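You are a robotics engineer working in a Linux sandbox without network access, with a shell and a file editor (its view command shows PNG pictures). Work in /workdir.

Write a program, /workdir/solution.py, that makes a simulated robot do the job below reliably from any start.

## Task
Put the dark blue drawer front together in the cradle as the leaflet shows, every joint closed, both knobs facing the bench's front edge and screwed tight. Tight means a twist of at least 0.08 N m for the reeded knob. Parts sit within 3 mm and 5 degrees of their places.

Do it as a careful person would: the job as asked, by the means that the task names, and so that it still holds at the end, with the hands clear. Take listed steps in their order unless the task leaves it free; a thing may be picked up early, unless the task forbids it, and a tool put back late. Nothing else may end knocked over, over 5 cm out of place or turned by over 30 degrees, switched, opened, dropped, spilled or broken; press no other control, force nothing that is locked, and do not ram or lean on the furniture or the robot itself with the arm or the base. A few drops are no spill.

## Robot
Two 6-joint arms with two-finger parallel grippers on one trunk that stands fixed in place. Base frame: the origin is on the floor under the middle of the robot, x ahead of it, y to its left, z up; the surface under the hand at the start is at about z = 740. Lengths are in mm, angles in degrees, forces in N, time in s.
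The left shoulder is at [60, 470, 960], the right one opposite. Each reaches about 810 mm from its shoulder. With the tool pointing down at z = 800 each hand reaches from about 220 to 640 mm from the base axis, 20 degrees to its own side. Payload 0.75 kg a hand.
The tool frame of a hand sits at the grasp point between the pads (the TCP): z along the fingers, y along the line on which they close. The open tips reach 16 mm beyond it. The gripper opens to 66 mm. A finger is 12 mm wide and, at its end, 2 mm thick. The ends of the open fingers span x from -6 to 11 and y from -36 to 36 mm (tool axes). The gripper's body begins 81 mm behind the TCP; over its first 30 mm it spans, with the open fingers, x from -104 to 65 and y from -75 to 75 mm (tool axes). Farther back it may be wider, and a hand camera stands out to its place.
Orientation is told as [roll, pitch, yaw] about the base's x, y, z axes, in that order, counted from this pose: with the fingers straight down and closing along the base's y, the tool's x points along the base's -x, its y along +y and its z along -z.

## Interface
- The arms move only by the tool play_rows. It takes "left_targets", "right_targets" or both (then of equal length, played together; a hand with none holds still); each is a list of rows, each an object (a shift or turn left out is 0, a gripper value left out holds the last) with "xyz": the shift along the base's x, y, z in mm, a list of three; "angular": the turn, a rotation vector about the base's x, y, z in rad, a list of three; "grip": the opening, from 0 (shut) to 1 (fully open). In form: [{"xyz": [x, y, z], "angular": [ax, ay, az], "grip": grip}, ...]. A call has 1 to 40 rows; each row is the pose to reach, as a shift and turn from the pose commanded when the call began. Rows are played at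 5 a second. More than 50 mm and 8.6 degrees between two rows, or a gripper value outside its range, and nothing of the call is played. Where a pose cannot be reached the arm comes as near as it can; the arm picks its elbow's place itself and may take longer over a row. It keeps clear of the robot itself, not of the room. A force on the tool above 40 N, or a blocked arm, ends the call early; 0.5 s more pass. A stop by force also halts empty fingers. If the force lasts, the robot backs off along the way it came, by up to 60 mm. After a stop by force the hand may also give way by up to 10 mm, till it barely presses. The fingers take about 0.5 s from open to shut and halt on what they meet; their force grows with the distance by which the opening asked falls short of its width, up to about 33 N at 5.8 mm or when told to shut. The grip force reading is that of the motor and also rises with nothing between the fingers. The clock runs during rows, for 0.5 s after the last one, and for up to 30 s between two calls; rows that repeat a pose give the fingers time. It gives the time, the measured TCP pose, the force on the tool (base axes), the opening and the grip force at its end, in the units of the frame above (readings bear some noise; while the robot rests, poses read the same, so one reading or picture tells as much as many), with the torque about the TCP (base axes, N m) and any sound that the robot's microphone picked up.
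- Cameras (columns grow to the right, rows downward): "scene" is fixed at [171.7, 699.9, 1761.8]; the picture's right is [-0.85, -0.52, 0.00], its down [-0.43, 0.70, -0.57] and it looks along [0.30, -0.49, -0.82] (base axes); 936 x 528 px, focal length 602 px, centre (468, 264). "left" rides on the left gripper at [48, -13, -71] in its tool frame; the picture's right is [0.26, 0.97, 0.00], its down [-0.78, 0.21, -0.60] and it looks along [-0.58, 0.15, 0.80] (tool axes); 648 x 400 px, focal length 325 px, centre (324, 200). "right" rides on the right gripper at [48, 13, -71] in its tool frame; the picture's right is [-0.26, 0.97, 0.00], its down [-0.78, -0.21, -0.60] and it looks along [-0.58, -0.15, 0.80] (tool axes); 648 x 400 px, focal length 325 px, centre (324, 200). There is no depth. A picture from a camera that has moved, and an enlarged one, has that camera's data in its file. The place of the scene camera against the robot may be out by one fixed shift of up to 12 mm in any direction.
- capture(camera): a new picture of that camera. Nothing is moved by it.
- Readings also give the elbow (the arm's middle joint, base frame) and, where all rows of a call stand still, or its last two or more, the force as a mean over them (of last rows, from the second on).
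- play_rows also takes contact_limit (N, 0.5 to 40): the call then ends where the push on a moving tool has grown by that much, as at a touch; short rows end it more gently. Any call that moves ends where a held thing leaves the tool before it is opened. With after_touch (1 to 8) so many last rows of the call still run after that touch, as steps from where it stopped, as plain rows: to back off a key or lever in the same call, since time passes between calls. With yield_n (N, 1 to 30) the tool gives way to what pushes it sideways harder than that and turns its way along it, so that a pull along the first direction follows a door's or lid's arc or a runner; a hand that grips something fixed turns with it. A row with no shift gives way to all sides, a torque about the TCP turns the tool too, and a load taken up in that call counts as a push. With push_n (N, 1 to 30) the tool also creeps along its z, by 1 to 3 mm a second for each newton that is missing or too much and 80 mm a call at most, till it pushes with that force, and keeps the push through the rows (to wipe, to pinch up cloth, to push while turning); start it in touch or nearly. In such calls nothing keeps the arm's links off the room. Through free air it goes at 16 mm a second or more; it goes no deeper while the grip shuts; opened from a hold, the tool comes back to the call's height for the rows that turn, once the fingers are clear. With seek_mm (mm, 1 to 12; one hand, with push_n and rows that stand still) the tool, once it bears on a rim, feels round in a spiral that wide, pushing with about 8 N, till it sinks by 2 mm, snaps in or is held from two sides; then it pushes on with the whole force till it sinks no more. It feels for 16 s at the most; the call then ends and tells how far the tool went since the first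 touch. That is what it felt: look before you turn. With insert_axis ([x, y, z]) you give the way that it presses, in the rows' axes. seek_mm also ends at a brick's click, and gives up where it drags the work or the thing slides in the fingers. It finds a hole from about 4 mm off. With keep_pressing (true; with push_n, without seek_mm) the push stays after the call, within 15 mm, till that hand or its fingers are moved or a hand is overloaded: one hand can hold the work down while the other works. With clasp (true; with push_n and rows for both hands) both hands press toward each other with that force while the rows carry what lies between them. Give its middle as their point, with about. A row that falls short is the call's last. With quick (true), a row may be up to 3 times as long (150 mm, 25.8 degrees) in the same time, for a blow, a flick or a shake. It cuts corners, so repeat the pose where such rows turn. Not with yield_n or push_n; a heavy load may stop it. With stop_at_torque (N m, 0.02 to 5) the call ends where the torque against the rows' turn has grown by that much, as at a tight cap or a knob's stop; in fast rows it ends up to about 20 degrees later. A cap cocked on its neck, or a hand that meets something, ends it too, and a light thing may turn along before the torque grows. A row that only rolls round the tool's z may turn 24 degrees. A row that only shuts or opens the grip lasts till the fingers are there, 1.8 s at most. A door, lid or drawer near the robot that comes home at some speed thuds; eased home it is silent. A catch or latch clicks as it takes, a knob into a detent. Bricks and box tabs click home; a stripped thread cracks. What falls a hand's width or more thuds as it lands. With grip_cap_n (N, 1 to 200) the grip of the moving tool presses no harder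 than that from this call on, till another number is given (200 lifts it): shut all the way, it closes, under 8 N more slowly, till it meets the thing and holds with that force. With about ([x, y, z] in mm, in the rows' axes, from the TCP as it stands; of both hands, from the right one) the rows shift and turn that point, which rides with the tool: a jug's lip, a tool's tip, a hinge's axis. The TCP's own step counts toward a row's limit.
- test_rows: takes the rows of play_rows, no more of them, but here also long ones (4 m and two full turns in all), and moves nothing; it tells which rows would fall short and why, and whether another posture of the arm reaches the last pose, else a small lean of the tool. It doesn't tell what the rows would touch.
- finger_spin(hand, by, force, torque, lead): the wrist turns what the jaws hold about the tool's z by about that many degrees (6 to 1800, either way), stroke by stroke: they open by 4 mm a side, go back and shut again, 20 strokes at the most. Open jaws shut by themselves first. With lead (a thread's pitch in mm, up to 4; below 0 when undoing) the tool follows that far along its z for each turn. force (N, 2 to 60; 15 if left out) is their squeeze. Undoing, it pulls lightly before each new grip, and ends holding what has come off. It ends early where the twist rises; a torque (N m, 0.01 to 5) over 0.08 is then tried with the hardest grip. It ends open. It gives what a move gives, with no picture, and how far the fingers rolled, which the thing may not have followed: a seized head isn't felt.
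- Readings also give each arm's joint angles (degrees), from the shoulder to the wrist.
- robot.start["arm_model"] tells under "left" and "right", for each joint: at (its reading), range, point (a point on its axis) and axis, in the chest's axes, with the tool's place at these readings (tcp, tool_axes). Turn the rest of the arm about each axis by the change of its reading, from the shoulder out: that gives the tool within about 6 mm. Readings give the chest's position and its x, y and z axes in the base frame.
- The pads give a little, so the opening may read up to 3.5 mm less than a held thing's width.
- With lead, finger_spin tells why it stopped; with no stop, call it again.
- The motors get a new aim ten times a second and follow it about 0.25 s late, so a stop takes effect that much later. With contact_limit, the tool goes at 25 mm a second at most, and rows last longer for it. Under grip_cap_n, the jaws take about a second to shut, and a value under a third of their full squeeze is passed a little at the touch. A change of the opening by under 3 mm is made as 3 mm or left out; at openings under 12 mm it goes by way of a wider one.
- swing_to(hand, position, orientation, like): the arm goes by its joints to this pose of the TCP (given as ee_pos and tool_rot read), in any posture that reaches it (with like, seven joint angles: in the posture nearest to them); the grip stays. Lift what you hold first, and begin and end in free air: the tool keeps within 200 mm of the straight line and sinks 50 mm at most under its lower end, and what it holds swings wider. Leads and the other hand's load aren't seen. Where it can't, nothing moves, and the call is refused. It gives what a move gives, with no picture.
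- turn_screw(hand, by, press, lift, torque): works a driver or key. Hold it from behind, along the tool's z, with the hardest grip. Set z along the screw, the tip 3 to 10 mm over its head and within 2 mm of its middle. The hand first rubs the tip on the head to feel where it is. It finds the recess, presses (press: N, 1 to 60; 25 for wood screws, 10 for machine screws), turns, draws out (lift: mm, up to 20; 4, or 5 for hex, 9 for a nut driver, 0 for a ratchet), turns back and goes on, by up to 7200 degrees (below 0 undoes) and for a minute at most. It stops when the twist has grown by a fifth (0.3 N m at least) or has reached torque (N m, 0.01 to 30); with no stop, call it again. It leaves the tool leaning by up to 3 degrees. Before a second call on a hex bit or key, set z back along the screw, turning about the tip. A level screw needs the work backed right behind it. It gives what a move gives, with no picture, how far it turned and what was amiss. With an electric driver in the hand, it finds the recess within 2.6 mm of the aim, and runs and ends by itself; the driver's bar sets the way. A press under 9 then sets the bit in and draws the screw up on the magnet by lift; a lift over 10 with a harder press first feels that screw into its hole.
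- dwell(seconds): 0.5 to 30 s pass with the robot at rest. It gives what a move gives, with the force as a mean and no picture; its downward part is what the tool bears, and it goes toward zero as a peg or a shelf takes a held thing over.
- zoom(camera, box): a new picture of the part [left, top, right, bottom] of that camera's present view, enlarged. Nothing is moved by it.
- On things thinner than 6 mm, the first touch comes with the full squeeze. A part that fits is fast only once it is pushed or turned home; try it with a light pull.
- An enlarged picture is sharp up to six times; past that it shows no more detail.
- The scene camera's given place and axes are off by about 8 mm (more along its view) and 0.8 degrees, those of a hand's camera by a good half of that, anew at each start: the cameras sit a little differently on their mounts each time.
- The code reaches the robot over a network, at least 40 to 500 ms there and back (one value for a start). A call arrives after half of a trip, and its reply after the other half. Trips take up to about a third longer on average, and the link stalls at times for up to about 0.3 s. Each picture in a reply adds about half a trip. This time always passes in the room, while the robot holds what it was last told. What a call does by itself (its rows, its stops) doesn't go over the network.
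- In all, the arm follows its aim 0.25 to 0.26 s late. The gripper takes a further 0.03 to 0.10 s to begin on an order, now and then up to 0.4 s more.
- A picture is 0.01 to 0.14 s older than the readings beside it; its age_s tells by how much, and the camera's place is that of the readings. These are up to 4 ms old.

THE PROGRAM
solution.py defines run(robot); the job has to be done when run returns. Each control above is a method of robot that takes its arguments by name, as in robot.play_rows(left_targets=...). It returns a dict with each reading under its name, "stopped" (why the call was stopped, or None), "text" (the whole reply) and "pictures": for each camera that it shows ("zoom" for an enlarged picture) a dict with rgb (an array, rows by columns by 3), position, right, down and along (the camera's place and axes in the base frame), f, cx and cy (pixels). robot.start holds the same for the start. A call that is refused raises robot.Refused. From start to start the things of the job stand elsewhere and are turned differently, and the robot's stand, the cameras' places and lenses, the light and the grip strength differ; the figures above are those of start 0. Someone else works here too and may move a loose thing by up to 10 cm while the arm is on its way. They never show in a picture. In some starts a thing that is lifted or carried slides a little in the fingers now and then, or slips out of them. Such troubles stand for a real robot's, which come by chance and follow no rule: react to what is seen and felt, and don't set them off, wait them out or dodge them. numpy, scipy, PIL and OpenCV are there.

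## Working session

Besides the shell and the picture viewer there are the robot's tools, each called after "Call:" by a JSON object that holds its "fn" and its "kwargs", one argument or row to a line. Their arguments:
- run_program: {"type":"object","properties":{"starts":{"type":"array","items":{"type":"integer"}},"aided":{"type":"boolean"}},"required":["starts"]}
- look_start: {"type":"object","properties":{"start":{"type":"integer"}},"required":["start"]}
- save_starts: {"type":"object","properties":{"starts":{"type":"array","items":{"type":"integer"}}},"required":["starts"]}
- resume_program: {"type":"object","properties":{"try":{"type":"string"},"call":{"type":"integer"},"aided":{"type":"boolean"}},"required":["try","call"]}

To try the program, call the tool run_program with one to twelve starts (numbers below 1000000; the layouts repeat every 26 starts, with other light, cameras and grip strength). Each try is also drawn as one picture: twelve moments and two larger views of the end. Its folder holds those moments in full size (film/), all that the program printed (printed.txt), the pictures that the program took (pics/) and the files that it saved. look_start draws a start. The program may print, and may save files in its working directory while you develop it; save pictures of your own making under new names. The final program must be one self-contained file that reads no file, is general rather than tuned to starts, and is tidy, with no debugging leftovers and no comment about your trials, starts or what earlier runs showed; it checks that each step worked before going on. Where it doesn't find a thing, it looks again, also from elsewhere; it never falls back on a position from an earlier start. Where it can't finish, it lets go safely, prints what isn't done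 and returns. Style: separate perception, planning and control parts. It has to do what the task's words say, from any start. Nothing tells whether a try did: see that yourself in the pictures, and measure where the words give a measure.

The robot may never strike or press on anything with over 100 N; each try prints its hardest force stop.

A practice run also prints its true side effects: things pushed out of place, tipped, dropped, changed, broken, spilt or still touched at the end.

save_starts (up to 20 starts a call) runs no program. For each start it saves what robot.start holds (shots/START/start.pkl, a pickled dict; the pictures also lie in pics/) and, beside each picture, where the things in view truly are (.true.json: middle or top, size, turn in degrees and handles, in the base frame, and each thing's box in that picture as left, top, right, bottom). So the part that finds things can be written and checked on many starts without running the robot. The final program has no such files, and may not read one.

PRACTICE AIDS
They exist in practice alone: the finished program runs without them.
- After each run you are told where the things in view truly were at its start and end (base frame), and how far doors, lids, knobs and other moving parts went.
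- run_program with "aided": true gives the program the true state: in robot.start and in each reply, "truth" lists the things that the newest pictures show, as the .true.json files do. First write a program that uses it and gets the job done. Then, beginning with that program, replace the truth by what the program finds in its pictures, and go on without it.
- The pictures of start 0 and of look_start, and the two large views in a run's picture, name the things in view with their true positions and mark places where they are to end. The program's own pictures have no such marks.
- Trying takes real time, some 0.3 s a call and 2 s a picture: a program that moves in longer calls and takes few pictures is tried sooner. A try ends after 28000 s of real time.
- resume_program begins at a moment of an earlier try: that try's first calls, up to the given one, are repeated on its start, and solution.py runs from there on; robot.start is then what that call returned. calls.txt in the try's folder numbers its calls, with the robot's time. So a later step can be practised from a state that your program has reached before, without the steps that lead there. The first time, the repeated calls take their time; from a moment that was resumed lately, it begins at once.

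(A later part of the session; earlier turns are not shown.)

```bash
cd /workdir && cat dev/j_skills.py
```

```text
# ======================================================================================
# Control: taking, passing on and fitting parts
# ======================================================================================


class Fitter(Hands):
    """The skills of the job. Each checks its outcome and raises a Setback if that is wrong."""

    PADS = np.array([(0, 0, 12), (0, 0, -12), (0, 12, 0)], float)
    KNOB_CLEAR, LIGHT_GRIP, FIRM_GRIP = 39.0, 8, 14
    STEADYING_PUSH, LEANING_PUSH, LEAN_BACK = 12.0, 1.0, 16.0
    SNUG_TWIST, LASTING_TWIST, TIGHT_TWIST = 0.1, 0.17, 0.27

    def find(self, cameras, thing, focus=None):
        """Measures where a thing is, from the cameras named; those but the first are enlarged to the focus."""
        self.expect([self.view(camera, focus if k else None) for k, camera in enumerate(cameras)], thing)

    def grasp_of(self, thing):
        return thing.grasp.measured(self.scene.belief.values[thing.name])

    def close_on(self, hand, thing, grasp, cameras):
        """From the end of the grasp's way in: goes in by sight and shuts the fingers."""
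        scene = self.scene
        self.find(cameras, thing)
        self.glide(hand, grasp.approach(scene.pose(thing))[1])
        self.find(cameras, thing)
        try:
            tool = grasp.approach(scene.pose(thing))[0]
            self.glide(hand, tool, stride=7)
            self.settle(hand, tool, self.PADS, 1.3, tries=3)
            self.grip(hand, 0)
            if gap(scene.tool(hand), tool)[0] > 7:
                raise Setback(f"the hand doesn't get to the {thing.family}")
            if not grasp.width - 4.2 < scene.opening[hand] < grasp.width + 2.5:
                raise Lost(thing)
        except Setback:
            self.open_and_leave(hand, grasp, scene.pose(thing))
            raise

    def open_and_leave(self, hand, grasp, T):
        self.grip(hand, grasp.opening)
        tools = grasp.approach(T)
        start = self.scene.tool(hand)
        self.glide(hand, *(shifted(start, tool[:3, 3] - tools[0][:3, 3]) for tool in tools[1:]), stride=8)

    def pick(self, thing, option):
        hand, grasp = option.arm.hand, option.grasp
        self.travel(option.arm, grasp.opening)
        self.close_on(hand, thing, grasp, [hand])
        self.scene.hold(hand, thing, grasp.squared or grasp)
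        self.sync()
        self.glide(hand, shifted(self.scene.tool(hand), 45 * EZ), stride=9)
        self.find([hand], thing)

    def pass_on(self, thing, meeting):
        """Hands a part to the other hand."""
        scene, giver, taker, grasp = self.scene, thing.holder, other(thing.holder), meeting.grasp
        self.travel(meeting.arm)
        self.find([giver], thing)
        self.travel(self.arm(taker).reaching(grasp.approach(scene.pose(thing))[2], 6 * DEG), grasp.opening)
        self.close_on(taker, thing, grasp, [taker, giver])
        given, T = self.grasp_of(thing), scene.pose(thing)
        scene.hold(taker, thing, grasp)
        self.open_and_leave(giver, given, T)
        self.find([taker, giver], thing)

    def lay_down(self, thing, option):
        scene, hand = self.scene, thing.holder
        self.travel(self.arm(hand).reaching(shifted(option.pose @ option.grasp.tool, 45 * EZ), 6 * DEG))
        for height in (8, 0):
            scene.track([self.view(hand)], [thing])
            self.glide(hand, shifted(option.pose @ self.grasp_of(thing).tool, (height - 1) * EZ), stride=8, free=height > 0)
        self.ease(hand)
        grasp = self.grasp_of(thing)
        scene.let_go(thing)
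        self.open_and_leave(hand, grasp, scene.pose(thing))
        self.find([hand], thing)

    # Fitting a part into its slot

    def aim(self, slot, thing, lift, nudge=0.0, roll=0.0):
        """The tool's pose with the held part so far from home, shifted by the nudge and turned round the way in."""
        T = slot.socket(self.scene.pose) @ shifted(slot.raised(lift), nudge) @ pose(rot_x(roll))
        return T @ self.grasp_of(thing).tool

    def offsets(self, slot, thing, nudge=0.0):
        """How far the part's leading points are from home: along the way in, and aside from it; and its turn."""
        T, points = inverse(slot.socket(self.scene.pose)) @ self.scene.pose(thing), slot.leading_points()
        ways = apply(T, points) - apply(slot.offset, points) - nudge
        lifts = -ways @ slot.way
        return lifts, np.linalg.norm(ways + lifts[:, None] * slot.way, axis=1), gap(T, slot.offset)[1]

    def joint_points(self, slot, lift):
        """Points that show the part's leading end and what it goes into."""
        base = self.scene.pose(slot.base.thing)
        return np.vstack([apply(base @ slot.raised(lift + more), slot.leading_points()) for more in (0, 10)])

    def watch(self, hand, slot, grasp, anew=False):
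        """Puts the free hand's camera where it sees the joint, or sees it from a new side; returns the cameras to use."""
        arm, base, points = self.arm(hand), self.scene.pose(slot.base.thing), self.joint_points(slot, slot.depth + 6)
        tools = [base @ slot.raised(lift) @ grasp.tool for lift in (0, slot.depth / 2, slot.depth)]
        tools += grasp.approach(base @ slot.offset)[1:]
        tools += [base @ slot.offset @ pose(rot_x(roll)) @ grasp.tool for roll in slot.rolls]
        avoid = [there for tool in tools if (there := arm.reaching(tool, np.pi))]
        if anew:
            across = 1.6 * unit(points.mean(0) - self.scene.belief.pose(self.scene.camera(other(hand)))[:3, 3])
        elif len(slot.guides) == 3:
            across = EX
        else:
            across = unit(points.mean(0) - (tools[2] @ self.scene.belief.values[hand + " camera"])[:3, 3])
        goal = self.viewpoint(other(hand), points, avoid, across=across)
        if not goal:
            self.park(other(hand))
            return [hand, "scene"]
        self.travel(goal, FULL_OPENING)
        return [hand, other(hand)]

    def line_up(self, slot, thing, entry, nudge, cameras):
        """Brings the part's leading end, by sight, just short of an entry."""
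        for attempt in range(6):
            points = apply(self.scene.belief.values[thing.name], slot.leading_points())
            self.settle(thing.holder, self.aim(slot, thing, entry + 3.5, nudge), points, 0.7, slot.way)
            self.find(cameras, thing, self.joint_points(slot, entry))
            lifts, aside, angle = self.offsets(slot, thing, nudge)
            if aside.max() < 0.9 + 0.2 * attempt and angle < (1.5 + 0.3 * attempt) * DEG and lifts.max() < entry + 7:
                return

    def push(self, slot, thing, lift, nudge, force):
        """Moves the part on to so far from home, and presses there with a force."""
        way = self.scene.pose(slot.base.thing)[:3, :3] @ slot.way
        self.press(thing.holder, self.aim(slot, thing, lift, nudge), force * way)
        return self.offsets(slot, thing)[0]

    def step_in(self, slot, thing, entry, nudge):
        """Takes the part gently a little past an entry."""
        if self.push(slot, thing, entry - 4.5, nudge, 0).max() > entry - 2.5:
            self.push(slot, thing, entry - 4.5, nudge, 3)

    def push_home(self, slot, thing, force):
        """Pushes the part to its stop, harder where it sticks, and presses it there with a force."""
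        lift, extra = self.offsets(slot, thing)[0].mean(), 0
        while extra < 15:
            target = max(lift - 16, slot.stop)
            before, lift = lift, self.push(slot, thing, target, 0, extra + force * (target == 0)).mean()
            if lift < slot.stop + 2:
                break
            extra += 5 * (before - lift < 2)

    def draw_back(self, slot, thing, lift):
        """Draws a held part straight back till it is so far from home."""
        way = self.scene.pose(slot.base.thing)[:3, :3] @ slot.way * (self.offsets(slot, thing)[0].min() - lift)
        self.glide(thing.holder, shifted(self.scene.tool(thing.holder), way), stride=8)

    def look_round(self, slot, thing, entry, cameras):
        """Puts less trust in what is known, and looks at a joint from where the cameras are and from a new side."""
        self.scene.relax(0.3)
        self.find(cameras, thing, self.joint_points(slot, entry))
        cameras[:] = self.watch(thing.holder, slot, self.grasp_of(thing), anew=True)
        self.find(cameras, thing, self.joint_points(slot, entry))

    def enter(self, slot, thing, cameras):
        """Takes a held part as far into its slot as it goes without being turned, and looks after each step."""
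        tries, pushes, entry = dict.fromkeys(slot.entries, 0), 0, slot.depth
        while True:
            self.scene.sway()
            self.find(cameras, thing, self.joint_points(slot, entry))
            lift = self.offsets(slot, thing)[0].max()
            entry = max((entry for entry in slot.entries if lift > entry - 1.8), default=0)
            if pushes and lift < slot.stop + 2 + 0.6 * pushes:
                return
            if pushes == 3 or entry and tries[entry] == len(slot.nudges(entry)):
                raise Setback(f"the {slot.title} won't go in")
            if entry:
                if tries[entry] == 2:
                    self.look_round(slot, thing, entry, cameras)
                nudge = slot.nudges(entry)[tries[entry]]
                tries[entry] += 1
                self.line_up(slot, thing, entry, nudge, cameras)
                self.step_in(slot, thing, entry, nudge)
            else:
                pushes += 1
                self.push_home(slot, thing, 5 * pushes)

    def stand_up(self, slot, thing, cameras):
        """Brings a rail that is home and still held, and the front with it, to where it belongs in the cradle."""
        scene, hand = self.scene, thing.holder
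        self.ease(hand)
        for attempt in range(3):
            home = slot.nominal(scene.pose(scene.cradle))
            if abs(apply(inverse(home), scene.pose(thing)[:3, 3])[0]) < 1 + 0.4 * attempt:
                break
            self.settle(hand, home @ self.grasp_of(thing).tool, self.PADS, 0.6, EZ)
            scene.sway()
            self.find(cameras, thing)

    def fit(self, slot, thing, cameras):
        """Brings a part that is held before or in its slot home, and lets go of it."""
        scene, hand = self.scene, thing.holder
        try:
            self.enter(slot, thing, cameras)
            if slot.kind is KNOB:
                self.glide(hand, *(self.aim(slot, thing, slot.stop, roll=roll) for roll in slot.rolls), stride=25, free=False)
            elif slot.kind is RAIL:
                self.stand_up(slot, thing, cameras)
        except Setback:
            if self.grips(hand):
                self.draw_back(slot, thing, slot.depth + 14)
                raise
            if self.offsets(slot, thing)[0].mean() > min(slot.entries) - 4:
                raise
        grasp, T = self.grasp_of(thing), scene.pose(thing)
        scene.seat(thing, slot.base.thing, inverse(scene.pose(slot.base.thing)) @ slot.socket(scene.pose) @ slot.raised(slot.stop))
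        slot.thing = thing
        self.ease(hand)
        self.open_and_leave(hand, grasp, T)
        scene.sway()
        self.find(cameras, thing)
        if slot.kind is not KNOB:
            self.check_home(slot)

    def check_home(self, slot):
        lifts, aside, angle = self.offsets(slot, slot.thing)
        if lifts.mean() > 2.5 or lifts.max() > 4 or aside.max() > 8 or angle > 6 * DEG:
            raise Setback(f"the {slot.title} isn't home")
        self.scene.belief.observe(slot.thing.frame, slot.base.thing.frame, slot.offset, spread((0.3, 1.5, 0.7), (2.5, 0.6, 0.5)))
        slot.fast = True

    def insert(self, slot, thing, put):
        """Takes a held part to its slot and puts it in."""
        hand = thing.holder
        self.scene.turn(thing, inverse(put.turn))
        self.travel(put.arm)
        self.find([hand], thing)
        self.glide(hand, self.aim(slot, thing, slot.depth + 12))
        self.fit(slot, thing, self.watch(hand, slot, self.grasp_of(thing)))

    def reseat(self, slot):
        """Takes hold of a part that doesn't sit right in its slot, and brings it home."""
        thing = slot.thing
        option = Planner(self.space(), thing, slot).regrasp()
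        if not option:
            raise Setback(f"the {slot.title} is out of reach")
        hand = option.arm.hand
        self.travel(option.arm, option.grasp.opening)
        cameras = self.watch(hand, slot, option.grasp)
        self.close_on(hand, thing, option.grasp, cameras)
        self.scene.hold(hand, thing, option.grasp)
        slot.thing = None
        self.sync()
        self.fit(slot, thing, cameras)

    # Screwing a knob tight

    def centre_on(self, hand, slot):
        """Measures a knob on its stud and puts the open fingers round it; returns how far it is from home."""
        scene, knob = self.scene, slot.thing
        self.grip(hand, self.KNOB_CLEAR)
        scene.sway()
        scene.belief.loosen(knob.name, spread((0, 0.7, 0.7), (1, 0.3, 0.3)))
        self.find([hand], knob)
        axes = axes_from(scene.pose(slot.base.thing)[:3, 0], scene.tool(hand)[:3, 1])
        self.settle(hand, pose(axes, apply(scene.pose(knob), -KNOB_GRIP * EX)), self.PADS, 0.9)
        return self.offsets(slot, knob)[0].mean()

    def twist(self, hand, moves, squeeze):
        torque = self.arms.twist(hand, moves, squeeze)
        self.sync()
        return torque

    def run_down(self, hand, start, end, strokes):
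        """Turns a knob by some light strokes while the hand stays centred; returns their number, and if it got stiff."""
        centre = self.scene.tool(hand)[:3, 3]
        for count in range(1, strokes + 1):
            torque = self.twist(hand, [(self.KNOB_CLEAR, start), (0, end)], self.LIGHT_GRIP)
            stiff = torque > self.SNUG_TWIST or self.scene.opening[hand] < 20
            if stiff or np.linalg.norm(self.scene.tool(hand)[:3, 3] - centre) > 2.5:
                break
        return count, stiff

    def feel_home(self, hand, start, end):
        """Turns a knob by one stroke in short pieces; True as soon as it gets stiff."""
        self.twist(hand, [(self.KNOB_CLEAR, start), (0, start)], self.FIRM_GRIP)
        for angle in np.linspace(start, end, int(abs(end - start) / (22 * DEG)) + 2)[1:]:
            before = self.scene.tool(hand)[:3, 3]
            torque = self.twist(hand, [(0, angle)], self.FIRM_GRIP)
            jump = np.linalg.norm(self.scene.tool(hand)[:3, 3] - before)
            if torque > self.SNUG_TWIST + 0.02 or jump > 1.8 or self.scene.opening[hand] < KNOB_WIDTH - 4:
                return True
        return False

    def pull_tight(self, hand, start):
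        """Turns a knob on by small steps with the hardest grip; True once it bears a twist that shows it tight."""
        torques = []
        self.twist(hand, [(self.KNOB_CLEAR, start)], HARDEST_GRIP)
        for angle in np.arange(1, 10) * 1.1 * DEG:
            torques.append(self.twist(hand, [(0, start + SIDE[hand] * angle)], HARDEST_GRIP))
            if self.scene.opening[hand] < KNOB_WIDTH - 6 or len(torques) > 3 and max(torques[-2:]) < self.SNUG_TWIST:
                return False
            if len(torques) > 1 and torques[-2] > self.SNUG_TWIST and torques[-1] > self.TIGHT_TWIST:
                return True
        return np.mean(torques[-5:]) > self.LASTING_TWIST

    def screw(self, hand, slot):
        """Screws the knob that the hand is at down its stud and tight."""
        strokes, stiff, lift = 0, False, self.centre_on(hand, slot)
        start, end = self.space().stroke(self.arm(hand))
        lead = PITCH * max(abs(end - start) / (2 * np.pi), 0.1)
        while strokes * lead < 3 * THREAD:
            if lift < 2.5 and (stiff or lift < 0.7) and self.pull_tight(hand, start):
                slot.fast = True
                return
            if lift > THREAD - 0.3:
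                self.grip(hand, 0)
                self.glide(hand, self.scene.tool(hand) @ pose(None, (lift - THREAD + 2) * EZ), free=False)
            free = min(int((lift - 1.5) / lead), 5)
            count, stiff = self.run_down(hand, start, end, free) if free > 0 else (1, self.feel_home(hand, start, end))
            strokes, lift = strokes + count, self.centre_on(hand, slot)
        raise Setback(f"the {slot.title} doesn't get tight")

    def steady(self, option, rail, cameras):
        """Takes hold of the top rail, stands the front upright and holds it down."""
        scene, hand = self.scene, option.arm.hand
        self.travel(option.arm, option.grasp.opening)
        scene.sway()
        self.close_on(hand, rail.thing, option.grasp, cameras)
        self.steadying = hand
        target = tool = rail.nominal(scene.pose(scene.cradle)) @ option.grasp.tool
        self.settle(hand, tool, self.PADS, 0.8, EZ)
        for _ in range(3):
            self.press(hand, target, -self.STEADYING_PUSH * EZ)
            miss = (scene.tool(hand) - tool)[:3, 3] * (1, 1, 0)
            if np.linalg.norm(miss) < 1.2:
                break
            target = shifted(target, -miss)
        scene.sway()

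    def release(self, option, rail):
        """Takes the steadying hand off the top rail, and leaves the front upright.

        One finger leans the front back, so that its foot slides up to the front cheeks, and lets it down gently.
        """
        hand, grasp, home = option.arm.hand, option.grasp, rail.nominal(self.scene.pose(self.scene.cradle))
        self.steadying = None
        try:
            self.ease(hand)
            self.grip(hand, grasp.opening)
            self.press(hand, shifted(home @ grasp.tool, self.LEAN_BACK * EX), self.LEANING_PUSH * EX, stride=3)
            self.glide(hand, home @ grasp.tool, stride=2)
        finally:
            self.open_and_leave(hand, grasp, home)
        self.scene.sway()

    def straighten(self, rail):
        """Stands the front upright by the middle of its top rail."""
        holder = cheapest(rail_hold(self.space(), rail.thing, hand, self.room.middle) for hand in SIDE)
        if not holder:
            raise Setback(f"the {rail.title} is out of reach")
        try:
            self.steady(holder, rail, [holder.arm.hand, other(holder.arm.hand)])
        finally:
            if self.steadying:
                self.release(holder, rail)

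    def tighten(self, slot, rail):
        """Screws a knob tight that sits on its stud, while the other hand steadies the front if it can."""
        scene, knob = self.scene, slot.thing
        turner, holder = screwing(self.space(), slot, rail.thing, scene.pose(scene.cradle))
        if not turner:
            raise Setback(f"the {slot.title} is out of reach")
        hand = turner.arm.hand
        self.travel(turner.arm, self.KNOB_CLEAR)
        try:
            if holder:
                self.steady(holder, rail, [other(hand), hand])
                if np.abs(self.arm(hand).q - turner.arm.q).max() > 5 * DEG:
                    self.travel(turner.arm, self.KNOB_CLEAR)
            self.find([hand], knob)
            self.glide(hand, turner.grasp.approach(scene.pose(slot.base.thing) @ slot.raised(THREAD))[1])
            try:
                self.screw(hand, slot)
            finally:
                T = scene.pose(knob)
                self.open_and_leave(hand, turner.grasp.measured(inverse(scene.tool(hand)) @ T), T)
        finally:
            if self.steadying:
                self.release(holder, rail)
```

```bash
cd /workdir && cat lg.sh br.sh; awk '/TIGHTEN|INSERT .* knob/{f=1} f' runs/022_start14/log.txt | grep -v "checkpoint" | cut -c1-210 | head -150
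```

```text
#!/bin/bash
# lg.sh dir [pattern]: the log without tracebacks
grep -v '^ \|^$\|^<' /workdir/runs/$1/log.txt | grep -v checkpoint | cut -c1-${W:-170}
#!/bin/bash
# br.sh NNN: brief logs of a batch
for d in /workdir/runs/$1_start*; do echo "== $(basename $d)"; grep '^\[' $d/log.txt | grep "${G:-SETBACK\|RESEAT\|STEADY\|PICK\|PASS\|LAY\|INSERT\|!\|GONE\|survey\|TIGHT\|PRESS\|INSPECT\|END\|CRASH}" | sed -E 's/ at\[.*\] cost/ c/; s/ q \[[^]]*\]//; s/(survey tied [0-9]+ of [0-9]+).*(\[[^]]*\] [0-9]+s)/\1 \2/' | cut -c1-${W:-200}; done
[449 610] INSERT left knob left cost 0.2 q [  57.   22.  129. -122.   54.    6.]
[453 629]     look knob 70 d0.3/0.1 72/77 45/50 44/49   ERR [-0.3  1.   1. ]
[457 637]     look knob 70 d0.2/0.4 148/156 58/60   ERR [-1.   1.3  0.2]
[457 637]     lift 23.8..24.1 aside 2.9 [-23.9  -2.1  -2. ] rot [ 0.   0.3 -0.5] lean -0.2 F [-3.  2.  3.]
[461 639]     look knob 70 d0.1/0.2 126/139 70/76 71/76   ERR [-0.5  0.8 -0.3]
[461 639]     lift 14.4..14.5 aside 0.7 [-14.5   0.4  -0.5] rot [ 0.3  0.1 -0.1] lean -0.2 F [-5.  5.  4.]
[461 639]   STEP left knob 12.0 [0. 0. 0.]
[462 641]     lift 7.4..7.6 aside 0.3 [-7.5 -0.2  0. ] rot [-0.2  0.2 -0.3] lean -0.2 F [-7.  6.  5.]
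[464 641]     look knob 70 d0.5/0.2 108/127 77/82   ERR [1.9 0.6 0.3]
[464 641]     lift 7.9..8.3 aside 0.3 [-8.1  0.2 -0.1] rot [-0.2 -0.5 -0.3] lean 0.7 F [-7.  6.  5.]
[464 641]   PUSH left knob 5
[464 641]     lift 7.9..8.3 aside 0.3 [-8.1  0.2 -0.1] rot [-0.2 -0.5 -0.3] lean 0.7 F [-7.  6.  5.]
[465 642]     lift 5.2..5.5 aside 1.4 [-5.4 -0.7 -1.1] rot [ 0.1  0.1 -0.6] lean 0.7 F [-5.  2. -4.]
[467 642]     look knob 70 d0.7/2.3 129/143 83/89   ERR [0.2 0.8 0.1]
[467 642]     lift 8.8..11.4 aside 1.5 [-10.1  -0.4  -1.4] rot [ 0.2 -6.1  0.8] lean 4.9 F [-5.  2. -4.]
[471 646]     settle [ 4.9 -0.9 -5. ] [-0.1  1.   1.6] [-0.   0.5 -0.6] [-0.5 -0.4 -1. ] [-0.4 -0.8 -0.6] F [ 5. -8. -9.]
[473 646]     look knob 70 d0.2/0.3 99/150 72/80 72/80   ERR [-11.2   0.6   1.5]
[473 646]     lift 15.6..15.7 aside 1.0 [-15.6  -0.9   0.2] rot [-0.5 -0.2 -0.2] lean 4.9 F [ 5. -8. -9.]
[476 649]     settle [-0.1 -0.8  0.1] [0.9 0.9 1. ] [-0.1 -0.3 -1.5] [ 0.3 -0.1 -0.4] F [  4.  -7. -11.]
[478 649]     look knob 70 d0.1/0.1 90/148 73/78   ERR [-11.9   1.3   1.3]
[478 649]     lift 15.0..15.3 aside 0.2 [-15.2  -0.2   0. ] rot [-0.   0.6 -0.1] lean 4.5 F [  4.  -7. -11.]
[478 649]   STEP left knob 12.0 [0. 0. 0.]
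[479 651]     lift 7.9..7.9 aside 0.1 [-7.9  0.  -0.1] rot [ 0.1  0.  -0.1] lean 4.5 F [-6.  7.  4.]
[481 651]     look knob 70 d1.1/1.7 101/121 81/89 86/91   ERR [-0.3  1.7  0.7]
[481 651]     lift 4.5..5.0 aside 0.6 [-4.8  0.3  0.3] rot [0.4 0.8 0.5] lean 2.2 F [-6.  7.  4.]
[487 659]     look knob 70 d0.6/0.4 204/208 33/36 35/37   ERR [-0.5 -1.   0.5]
[488 661] TIGHTEN left knob
[489 668] STEADY right w20 at[  0. 158. -14.] z[ 0.  -0.3  0.9] x[0.  0.9 0.3] cost 1.9
[492 672]     look rail 7 d1.1/0.8 103/127 108/110   ERR [ 3.7 -3.8 -0.4]
[495 674]     look rail 7 d0.3/0.3 112/140 101/110 102/111   ERR [ 3.5 -3.6 -0.4]
[502 682]   steady miss [-0.1 -0.6 -0.4] F [8.4, 13.7, 19.9]
[503 682]     look knob 70 d0.7/1.0 27/53 57/71 57/70   ERR [ 1.6 -3.3  1.2]
[506 685]     look knob 70 d0.6/0.4 38/40 49/56 49/56   ERR [ 1.3 -2.9  1.1]
[509 688]     settle [-21.3   0.7   0. ] [-0.6  0.5 -1. ] [-0.   1.6 -0.5] [ 0.4 -0.8  0.6] F [-4.  4.  0.]
[509 688]     lift 4.1..4.6 aside 0.9 [-4.3 -0.9 -0.1] rot [ 0.  -0.2  1. ] lean -0.8 F 
[509 688]   knob lift 4.3 at [-5.9  0.3 -1.1] true [('kn', 447, 169, 846), ('kn', 561, -328, 754), ('pa', 465, 12, 846), ('pa', 465, 169, 846), ('ra', 470, 89, 921), ('ra', 472, 91, 774)] F other [1.1, 8.0, 18.
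[510 692]   twist [(39.0, 165), (0, 33)] 8 0.08 29.4 [439.3, 163.0, 853.3]
[511 696]   twist [(39.0, 165), (0, 33)] 8 0.04 29.1 [439.9, 162.8, 854.7]
[513 698]     look knob 70 d1.4/0.5 65/65 60/62   ERR [ 1.2 -3.9  0.4]
[515 699]     lift 3.0..3.7 aside 1.9 [-3.4 -1.7 -0.6] rot [ 0.  -0.3  1.4] lean -0.8 F 
[515 699]   knob lift 3.4 at [-5.  -0.6 -1.6] true [('kn', 448, 168, 846), ('kn', 561, -328, 754), ('pa', 465, 11, 846), ('pa', 465, 168, 846), ('ra', 470, 88, 921), ('ra', 472, 90, 774)] F other [1.6, 8.0, 19.
[516 704]   twist [(39.0, 165), (0, 33)] 8 0.03 29.4 [439.7, 165.4, 852.1]
[517 709]   twist [(39.0, 165), (0, 33)] 8 0.05 29.4 [440.2, 165.4, 852.1]
[518 713]   twist [(39.0, 165), (0, 33)] 8 0.05 29.4 [440.5, 164.9, 851.8]
[519 718]   twist [(39.0, 165), (0, 33)] 8 0.02 29.4 [440.7, 165.0, 851.9]
[520 723]   twist [(39.0, 165), (0, 33)] 8 0.01 29.4 [440.7, 165.0, 852.1]
[522 724]     look knob 70 d1.7/0.2 58/58 57/60   ERR [ 1.1 -5.7  0.8]
[524 726]     lift 1.5..2.3 aside 2.7 [-1.9 -2.5 -1.1] rot [ 0.1 -0.6  1.4] lean -0.4 F 
[524 726]   knob lift 1.9 at [-3.4 -1.3 -2. ] true [('kn', 449, 168, 846), ('kn', 561, -328, 754), ('pa', 465, 10, 846), ('pa', 465, 168, 846), ('ra', 470, 87, 922), ('ra', 472, 90, 774)] F other [-1.1, 5.0, 17
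[525 730]   twist [(39.0, 165), (0, 33)] 8 0.05 29.4 [438.1, 165.2, 852.2]
[527 732]     look knob 70 d0.7/0.2 68/69 57/59   ERR [ 0.5 -6.   0.6]
[529 734]     lift 0.9..1.7 aside 3.1 [-1.3 -2.8 -1.4] rot [ 0.1 -0.7  1.3] lean -0.3 F 
[529 734]   knob lift 1.3 at [-2.7 -1.7 -2.2] true [('kn', 450, 168, 846), ('kn', 561, -328, 754), ('pa', 465, 10, 846), ('pa', 465, 168, 846), ('ra', 470, 87, 922), ('ra', 472, 90, 774)] F other [-1.4, 5.7, 18
[530 737]   twist [(39.0, 165), (0, 165)] 14 -0.01 29.1 [441.4, 163.4, 849.9]
[531 738]   twist [(0, 147)] 14 0.02 29.1 [441.5, 163.8, 849.9]
[532 739]   twist [(0, 128)] 14 0.02 29.1 [441.5, 164.3, 850.1]
[533 740]   twist [(0, 109)] 14 0.06 29.1 [441.7, 164.7, 850.5]
[534 741]   twist [(0, 90)] 14 0.07 29.1 [441.9, 164.9, 851.0]
[535 742]   twist [(0, 71)] 14 0.09 29.1 [442.0, 164.8, 851.6]
[536 743]   twist [(0, 52)] 14 0.03 29.1 [442.1, 164.8, 852.1]
[537 744]   twist [(0, 33)] 14 0.03 29.1 [442.1, 164.5, 852.6]
[539 746]     look knob 70 d0.7/0.4 43/43 56/59   ERR [ 0.8 -5.7  0.3]
[540 747]     lift 0.6..1.6 aside 3.8 [-1.1 -3.5 -1.6] rot [ 0.1 -1.1  1.4] lean 0.2 F 
[540 747]   knob lift 1.1 at [-1.9 -2.3 -2.4] true [('kn', 450, 167, 846), ('kn', 561, -328, 754), ('pa', 465, 167, 846), ('pa', 466, 10, 846), ('ra', 471, 87, 922), ('ra', 472, 89, 774)] F other [-1.9, 5.0, 17
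[541 750]   twist [(39.0, 165), (0, 165)] 14 -0.01 29.1 [440.5, 163.4, 852.0]
[542 751]   twist [(0, 147)] 14 -0.01 29.1 [440.4, 163.4, 852.0]
[543 752]   twist [(0, 128)] 14 0.03 29.1 [440.4, 163.4, 852.0]
[544 753]   twist [(0, 109)] 14 0.06 29.1 [440.4, 163.4, 852.0]
[545 754]   twist [(0, 90)] 14 0.02 29.1 [440.4, 163.4, 852.0]
[546 755]   twist [(0, 71)] 14 0.04 29.1 [440.4, 163.4, 851.9]
[547 756]   twist [(0, 52)] 14 0.03 29.1 [440.4, 163.5, 851.8]
[548 757]   twist [(0, 33)] 14 0.02 29.1 [440.3, 163.5, 851.8]
[550 758]     look knob 70 d0.7/0.4 58/59 55/58   ERR [ 0.8 -5.9  0.3]
[552 760]     lift 0.1..0.9 aside 4.1 [-0.5 -3.7 -1.6] rot [ 0.1 -0.9  1.1] lean -0.0 F 
[552 760]   knob lift 0.5 at [-1.6 -2.6 -2.4] true [('kn', 450, 167, 846), ('kn', 561, -328, 754), ('pa', 465, 167, 846), ('pa', 466, 10, 846), ('ra', 470, 87, 922), ('ra', 472, 89, 774)] F other [-1.1, 4.0, 18
[553 762]   twist [(39.0, 165)] 200 -0.02 38.9 [441.9, 162.3, 850.9]
[554 763]   twist [(0, 164)] 200 0.02 28.0 [442.0, 162.7, 850.8]
[555 764]   twist [(0, 163)] 200 0.01 28.0 [442.1, 162.7, 850.8]
[556 765]   twist [(0, 162)] 200 0.03 28.0 [442.1, 162.7, 850.8]
[557 766]   twist [(0, 161)] 200 0.03 28.0 [442.1, 162.7, 850.8]
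[557 766] TIGHT False
[558 768]   twist [(39.0, 165), (0, 165)] 14 -0.00 28.8 [442.2, 162.7, 850.8]
[559 770]   twist [(0, 147)] 14 0.02 28.8 [442.3, 162.7, 850.8]
[560 770]   twist [(0, 128)] 14 -0.01 28.8 [442.5, 163.1, 850.8]
[561 772]   twist [(0, 109)] 14 0.03 28.8 [442.6, 163.7, 850.9]
[562 772]   twist [(0, 90)] 14 0.07 28.8 [442.6, 163.9, 851.3]
[563 774]   twist [(0, 71)] 14 0.08 28.8 [442.7, 163.9, 851.7]
[564 775]   twist [(0, 52)] 14 0.12 28.8 [442.8, 163.9, 852.0]
[565 776]   twist [(0, 33)] 14 0.05 28.8 [442.8, 163.7, 852.4]
[567 777]     look knob 70 d0.6/0.1 48/48 58/62   ERR [ 0.8 -5.4  0.2]
[571 781]     settle [1.2 0.2 0.1] [ 0.5 -0.9  0.6] [-0.3 -0.3  1.9] [ 0.6  1.1 -1. ] [ 0.6 -0.1  0.4] F [-1.  4. -7.]
[571 781]     lift -0.3..0.5 aside 4.5 [-0.1 -4.1 -1.8] rot [ 0.1 -1.   1.1] lean 0.2 F 
[571 781]   knob lift 0.1 at [-0.9 -3.  -2.6] true [('kn', 451, 166, 846), ('kn', 561, -328, 754), ('pa', 465, 166, 846), ('pa', 466, 10, 846), ('ra', 471, 87, 922), ('ra', 472, 89, 774)] F other [-1.2, 5.0, 19
[572 783]   twist [(39.0, 165)] 200 0.04 38.9 [442.4, 161.1, 853.6]
[573 784]   twist [(0, 164)] 200 0.07 28.6 [442.6, 162.2, 853.8]
[574 785]   twist [(0, 163)] 200 0.09 28.6 [442.5, 162.2, 853.9]
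[575 786]   twist [(0, 162)] 200 0.05 28.6 [442.5, 162.1, 854.0]
[576 787]   twist [(0, 161)] 200 0.06 28.6 [442.5, 162.1, 854.0]
[576 787] TIGHT False
[577 789]   twist [(39.0, 165), (0, 165)] 14 0.01 29.1 [443.0, 162.2, 854.9]
[578 790]   twist [(0, 147)] 14 0.01 29.1 [442.7, 161.8, 854.9]
[579 791]   twist [(0, 128)] 14 0.03 29.1 [442.8, 161.5, 854.9]
[580 792]   twist [(0, 109)] 14 0.05 29.1 [442.8, 161.2, 854.9]
[581 793]   twist [(0, 90)] 14 -0.01 29.1 [442.9, 161.1, 854.9]
[582 794]   twist [(0, 71)] 14 0.06 29.1 [443.0, 161.0, 855.0]
[583 795]   twist [(0, 52)] 14 -0.00 29.1 [443.1, 161.0, 855.1]
[584 796]   twist [(0, 33)] 14 0.03 29.1 [443.1, 161.1, 855.2]
[586 798]     look knob 70 d1.0/0.4 59/59 56/58   ERR [ 1.6 -7.4 -0. ]
[589 800]     settle [ 0.4 -2.5  4.2] [-0.4 -1.3  1.3] [-0.3  0.9 -1.4] [-0.7  0.3 -0.4] F [-1.  3. -5.]
[589 800]     lift -1.3..-0.5 aside 4.7 [ 0.9 -4.2 -2. ] rot [ 0.1 -1.1  0.7] lean 0.3 F 
[589 800]   knob lift -0.9 at [ 0.1 -3.1 -2.8] true [('kn', 451, 167, 846), ('kn', 561, -328, 754), ('pa', 465, 167, 846), ('pa', 466, 9, 846), ('ra', 471, 86, 922), ('ra', 472, 89, 774)] F other [-1.5, 5.0, 18
[590 802]   twist [(39.0, 165)] 200 -0.03 39.2 [442.9, 162.5, 854.0]
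[591 804]   twist [(0, 164)] 200 0.04 28.6 [443.1, 162.5, 854.4]
[592 805]   twist [(0, 163)] 200 0.01 28.6 [443.0, 162.5, 854.5]
[593 806]   twist [(0, 162)] 200 0.08 28.6 [442.9, 162.4, 854.5]
[594 807]   twist [(0, 161)] 200 0.01 28.6 [442.8, 162.3, 854.6]
[594 807] TIGHT False
[595 809]   twist [(39.0, 165), (0, 165)] 14 -0.00 29.1 [443.2, 162.4, 855.1]
[596 810]   twist [(0, 147)] 14 0.07 29.1 [443.1, 162.1, 855.3]
[597 811]   twist [(0, 128)] 14 0.08 29.1 [443.0, 161.4, 855.8]
[598 812]   twist [(0, 109)] 14 0.06 29.1 [443.1, 161.2, 856.0]
[599 813]   twist [(0, 90)] 14 0.03 29.1 [443.0, 161.2, 856.4]
[600 814]   twist [(0, 71)] 14 0.06 29.1 [443.5, 160.6, 856.9]
[601 815]   twist [(0, 52)] 14 0.03 29.1 [443.5, 160.6, 857.0]
[602 816]   twist [(0, 33)] 14 0.04 29.1 [443.5, 160.6, 857.1]
[604 817]     look knob 70 d0.8/0.4 60/60 56/58   ERR [ 0.7 -7.1  0.9]
[605 818]     lift -1.6..-1.0 aside 5.4 [ 1.3 -4.9 -2.2] rot [ 0.1 -0.8  0.9] lean 0.6 F 
[605 818]   knob lift -1.3 at [ 0.7 -3.8 -3. ] true [('kn', 452, 166, 846), ('kn', 561, -328, 754), ('pa', 465, 166, 846), ('pa', 466, 9, 846), ('ra', 471, 86, 923), ('ra', 472, 89, 774)] F other [-1.2, 4.5, 17
[606 820]   twist [(39.0, 165)] 200 0.02 39.2 [442.4, 163.1, 849.5]
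[607 822]   twist [(0, 164)] 200 0.05 28.6 [442.4, 163.2, 849.3]
[608 823]   twist [(0, 163)] 200 -0.01 28.6 [442.4, 163.4, 849.3]
[609 824]   twist [(0, 162)] 200 0.03 28.6 [442.4, 163.5, 849.3]
[610 825]   twist [(0, 161)] 200 -0.04 28.6 [442.4, 163.6, 849.3]
[610 825] TIGHT False
[611 827]   twist [(39.0, 165), (0, 165)] 14 0.02 28.8 [442.0, 163.3, 848.6]
[612 828]   twist [(0, 147)] 14 0.07 28.8 [442.4, 164.2, 848.6]
[613 829]   twist [(0, 128)] 14 0.09 28.8 [442.9, 165.3, 849.0]
[614 830]   twist [(0, 109)] 14 0.06 28.8 [442.9, 166.4, 849.8]
[615 831]   twist [(0, 90)] 14 0.07 28.8 [443.0, 167.0, 850.6]
[616 832]   twist [(0, 71)] 14 0.10 28.8 [442.9, 167.0, 852.1]
[617 833]   twist [(0, 52)] 14 0.08 28.8 [443.3, 166.7, 853.5]
[618 834]   twist [(0, 33)] 14 0.11 28.8 [443.3, 165.9, 854.4]
[620 836]     look knob 70 d0.7/0.5 49/50 46/50 49/52   ERR [ 1.  -7.   0.4]
[622 838]     lift -2.3..-1.4 aside 5.5 [ 1.8 -4.8 -2.7] rot [ 0.1 -1.2  1.1] lean 0.7 F 
[622 838]   knob lift -1.8 at [ 1.3 -3.6 -3.5] true [('kn', 452, 166, 846), ('kn', 561, -328, 754), ('pa', 466, 9, 846), ('pa', 466, 166, 846), ('ra', 471, 86, 923), ('ra', 472, 89, 774)] F other [-2.1, 4.6, 17
[623 840]   twist [(39.0, 165)] 200 0.04 38.9 [442.9, 161.6, 850.7]
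[624 841]   twist [(0, 164)] 200 0.09 28.6 [443.1, 162.4, 850.6]
[625 842]   twist [(0, 163)] 200 0.06 28.6 [443.2, 162.4, 850.6]
[626 843]   twist [(0, 162)] 200 0.08 28.6 [443.2, 162.4, 850.5]
[627 844]   twist [(0, 161)] 200 0.07 28.6 [443.3, 162.4, 850.5]
```

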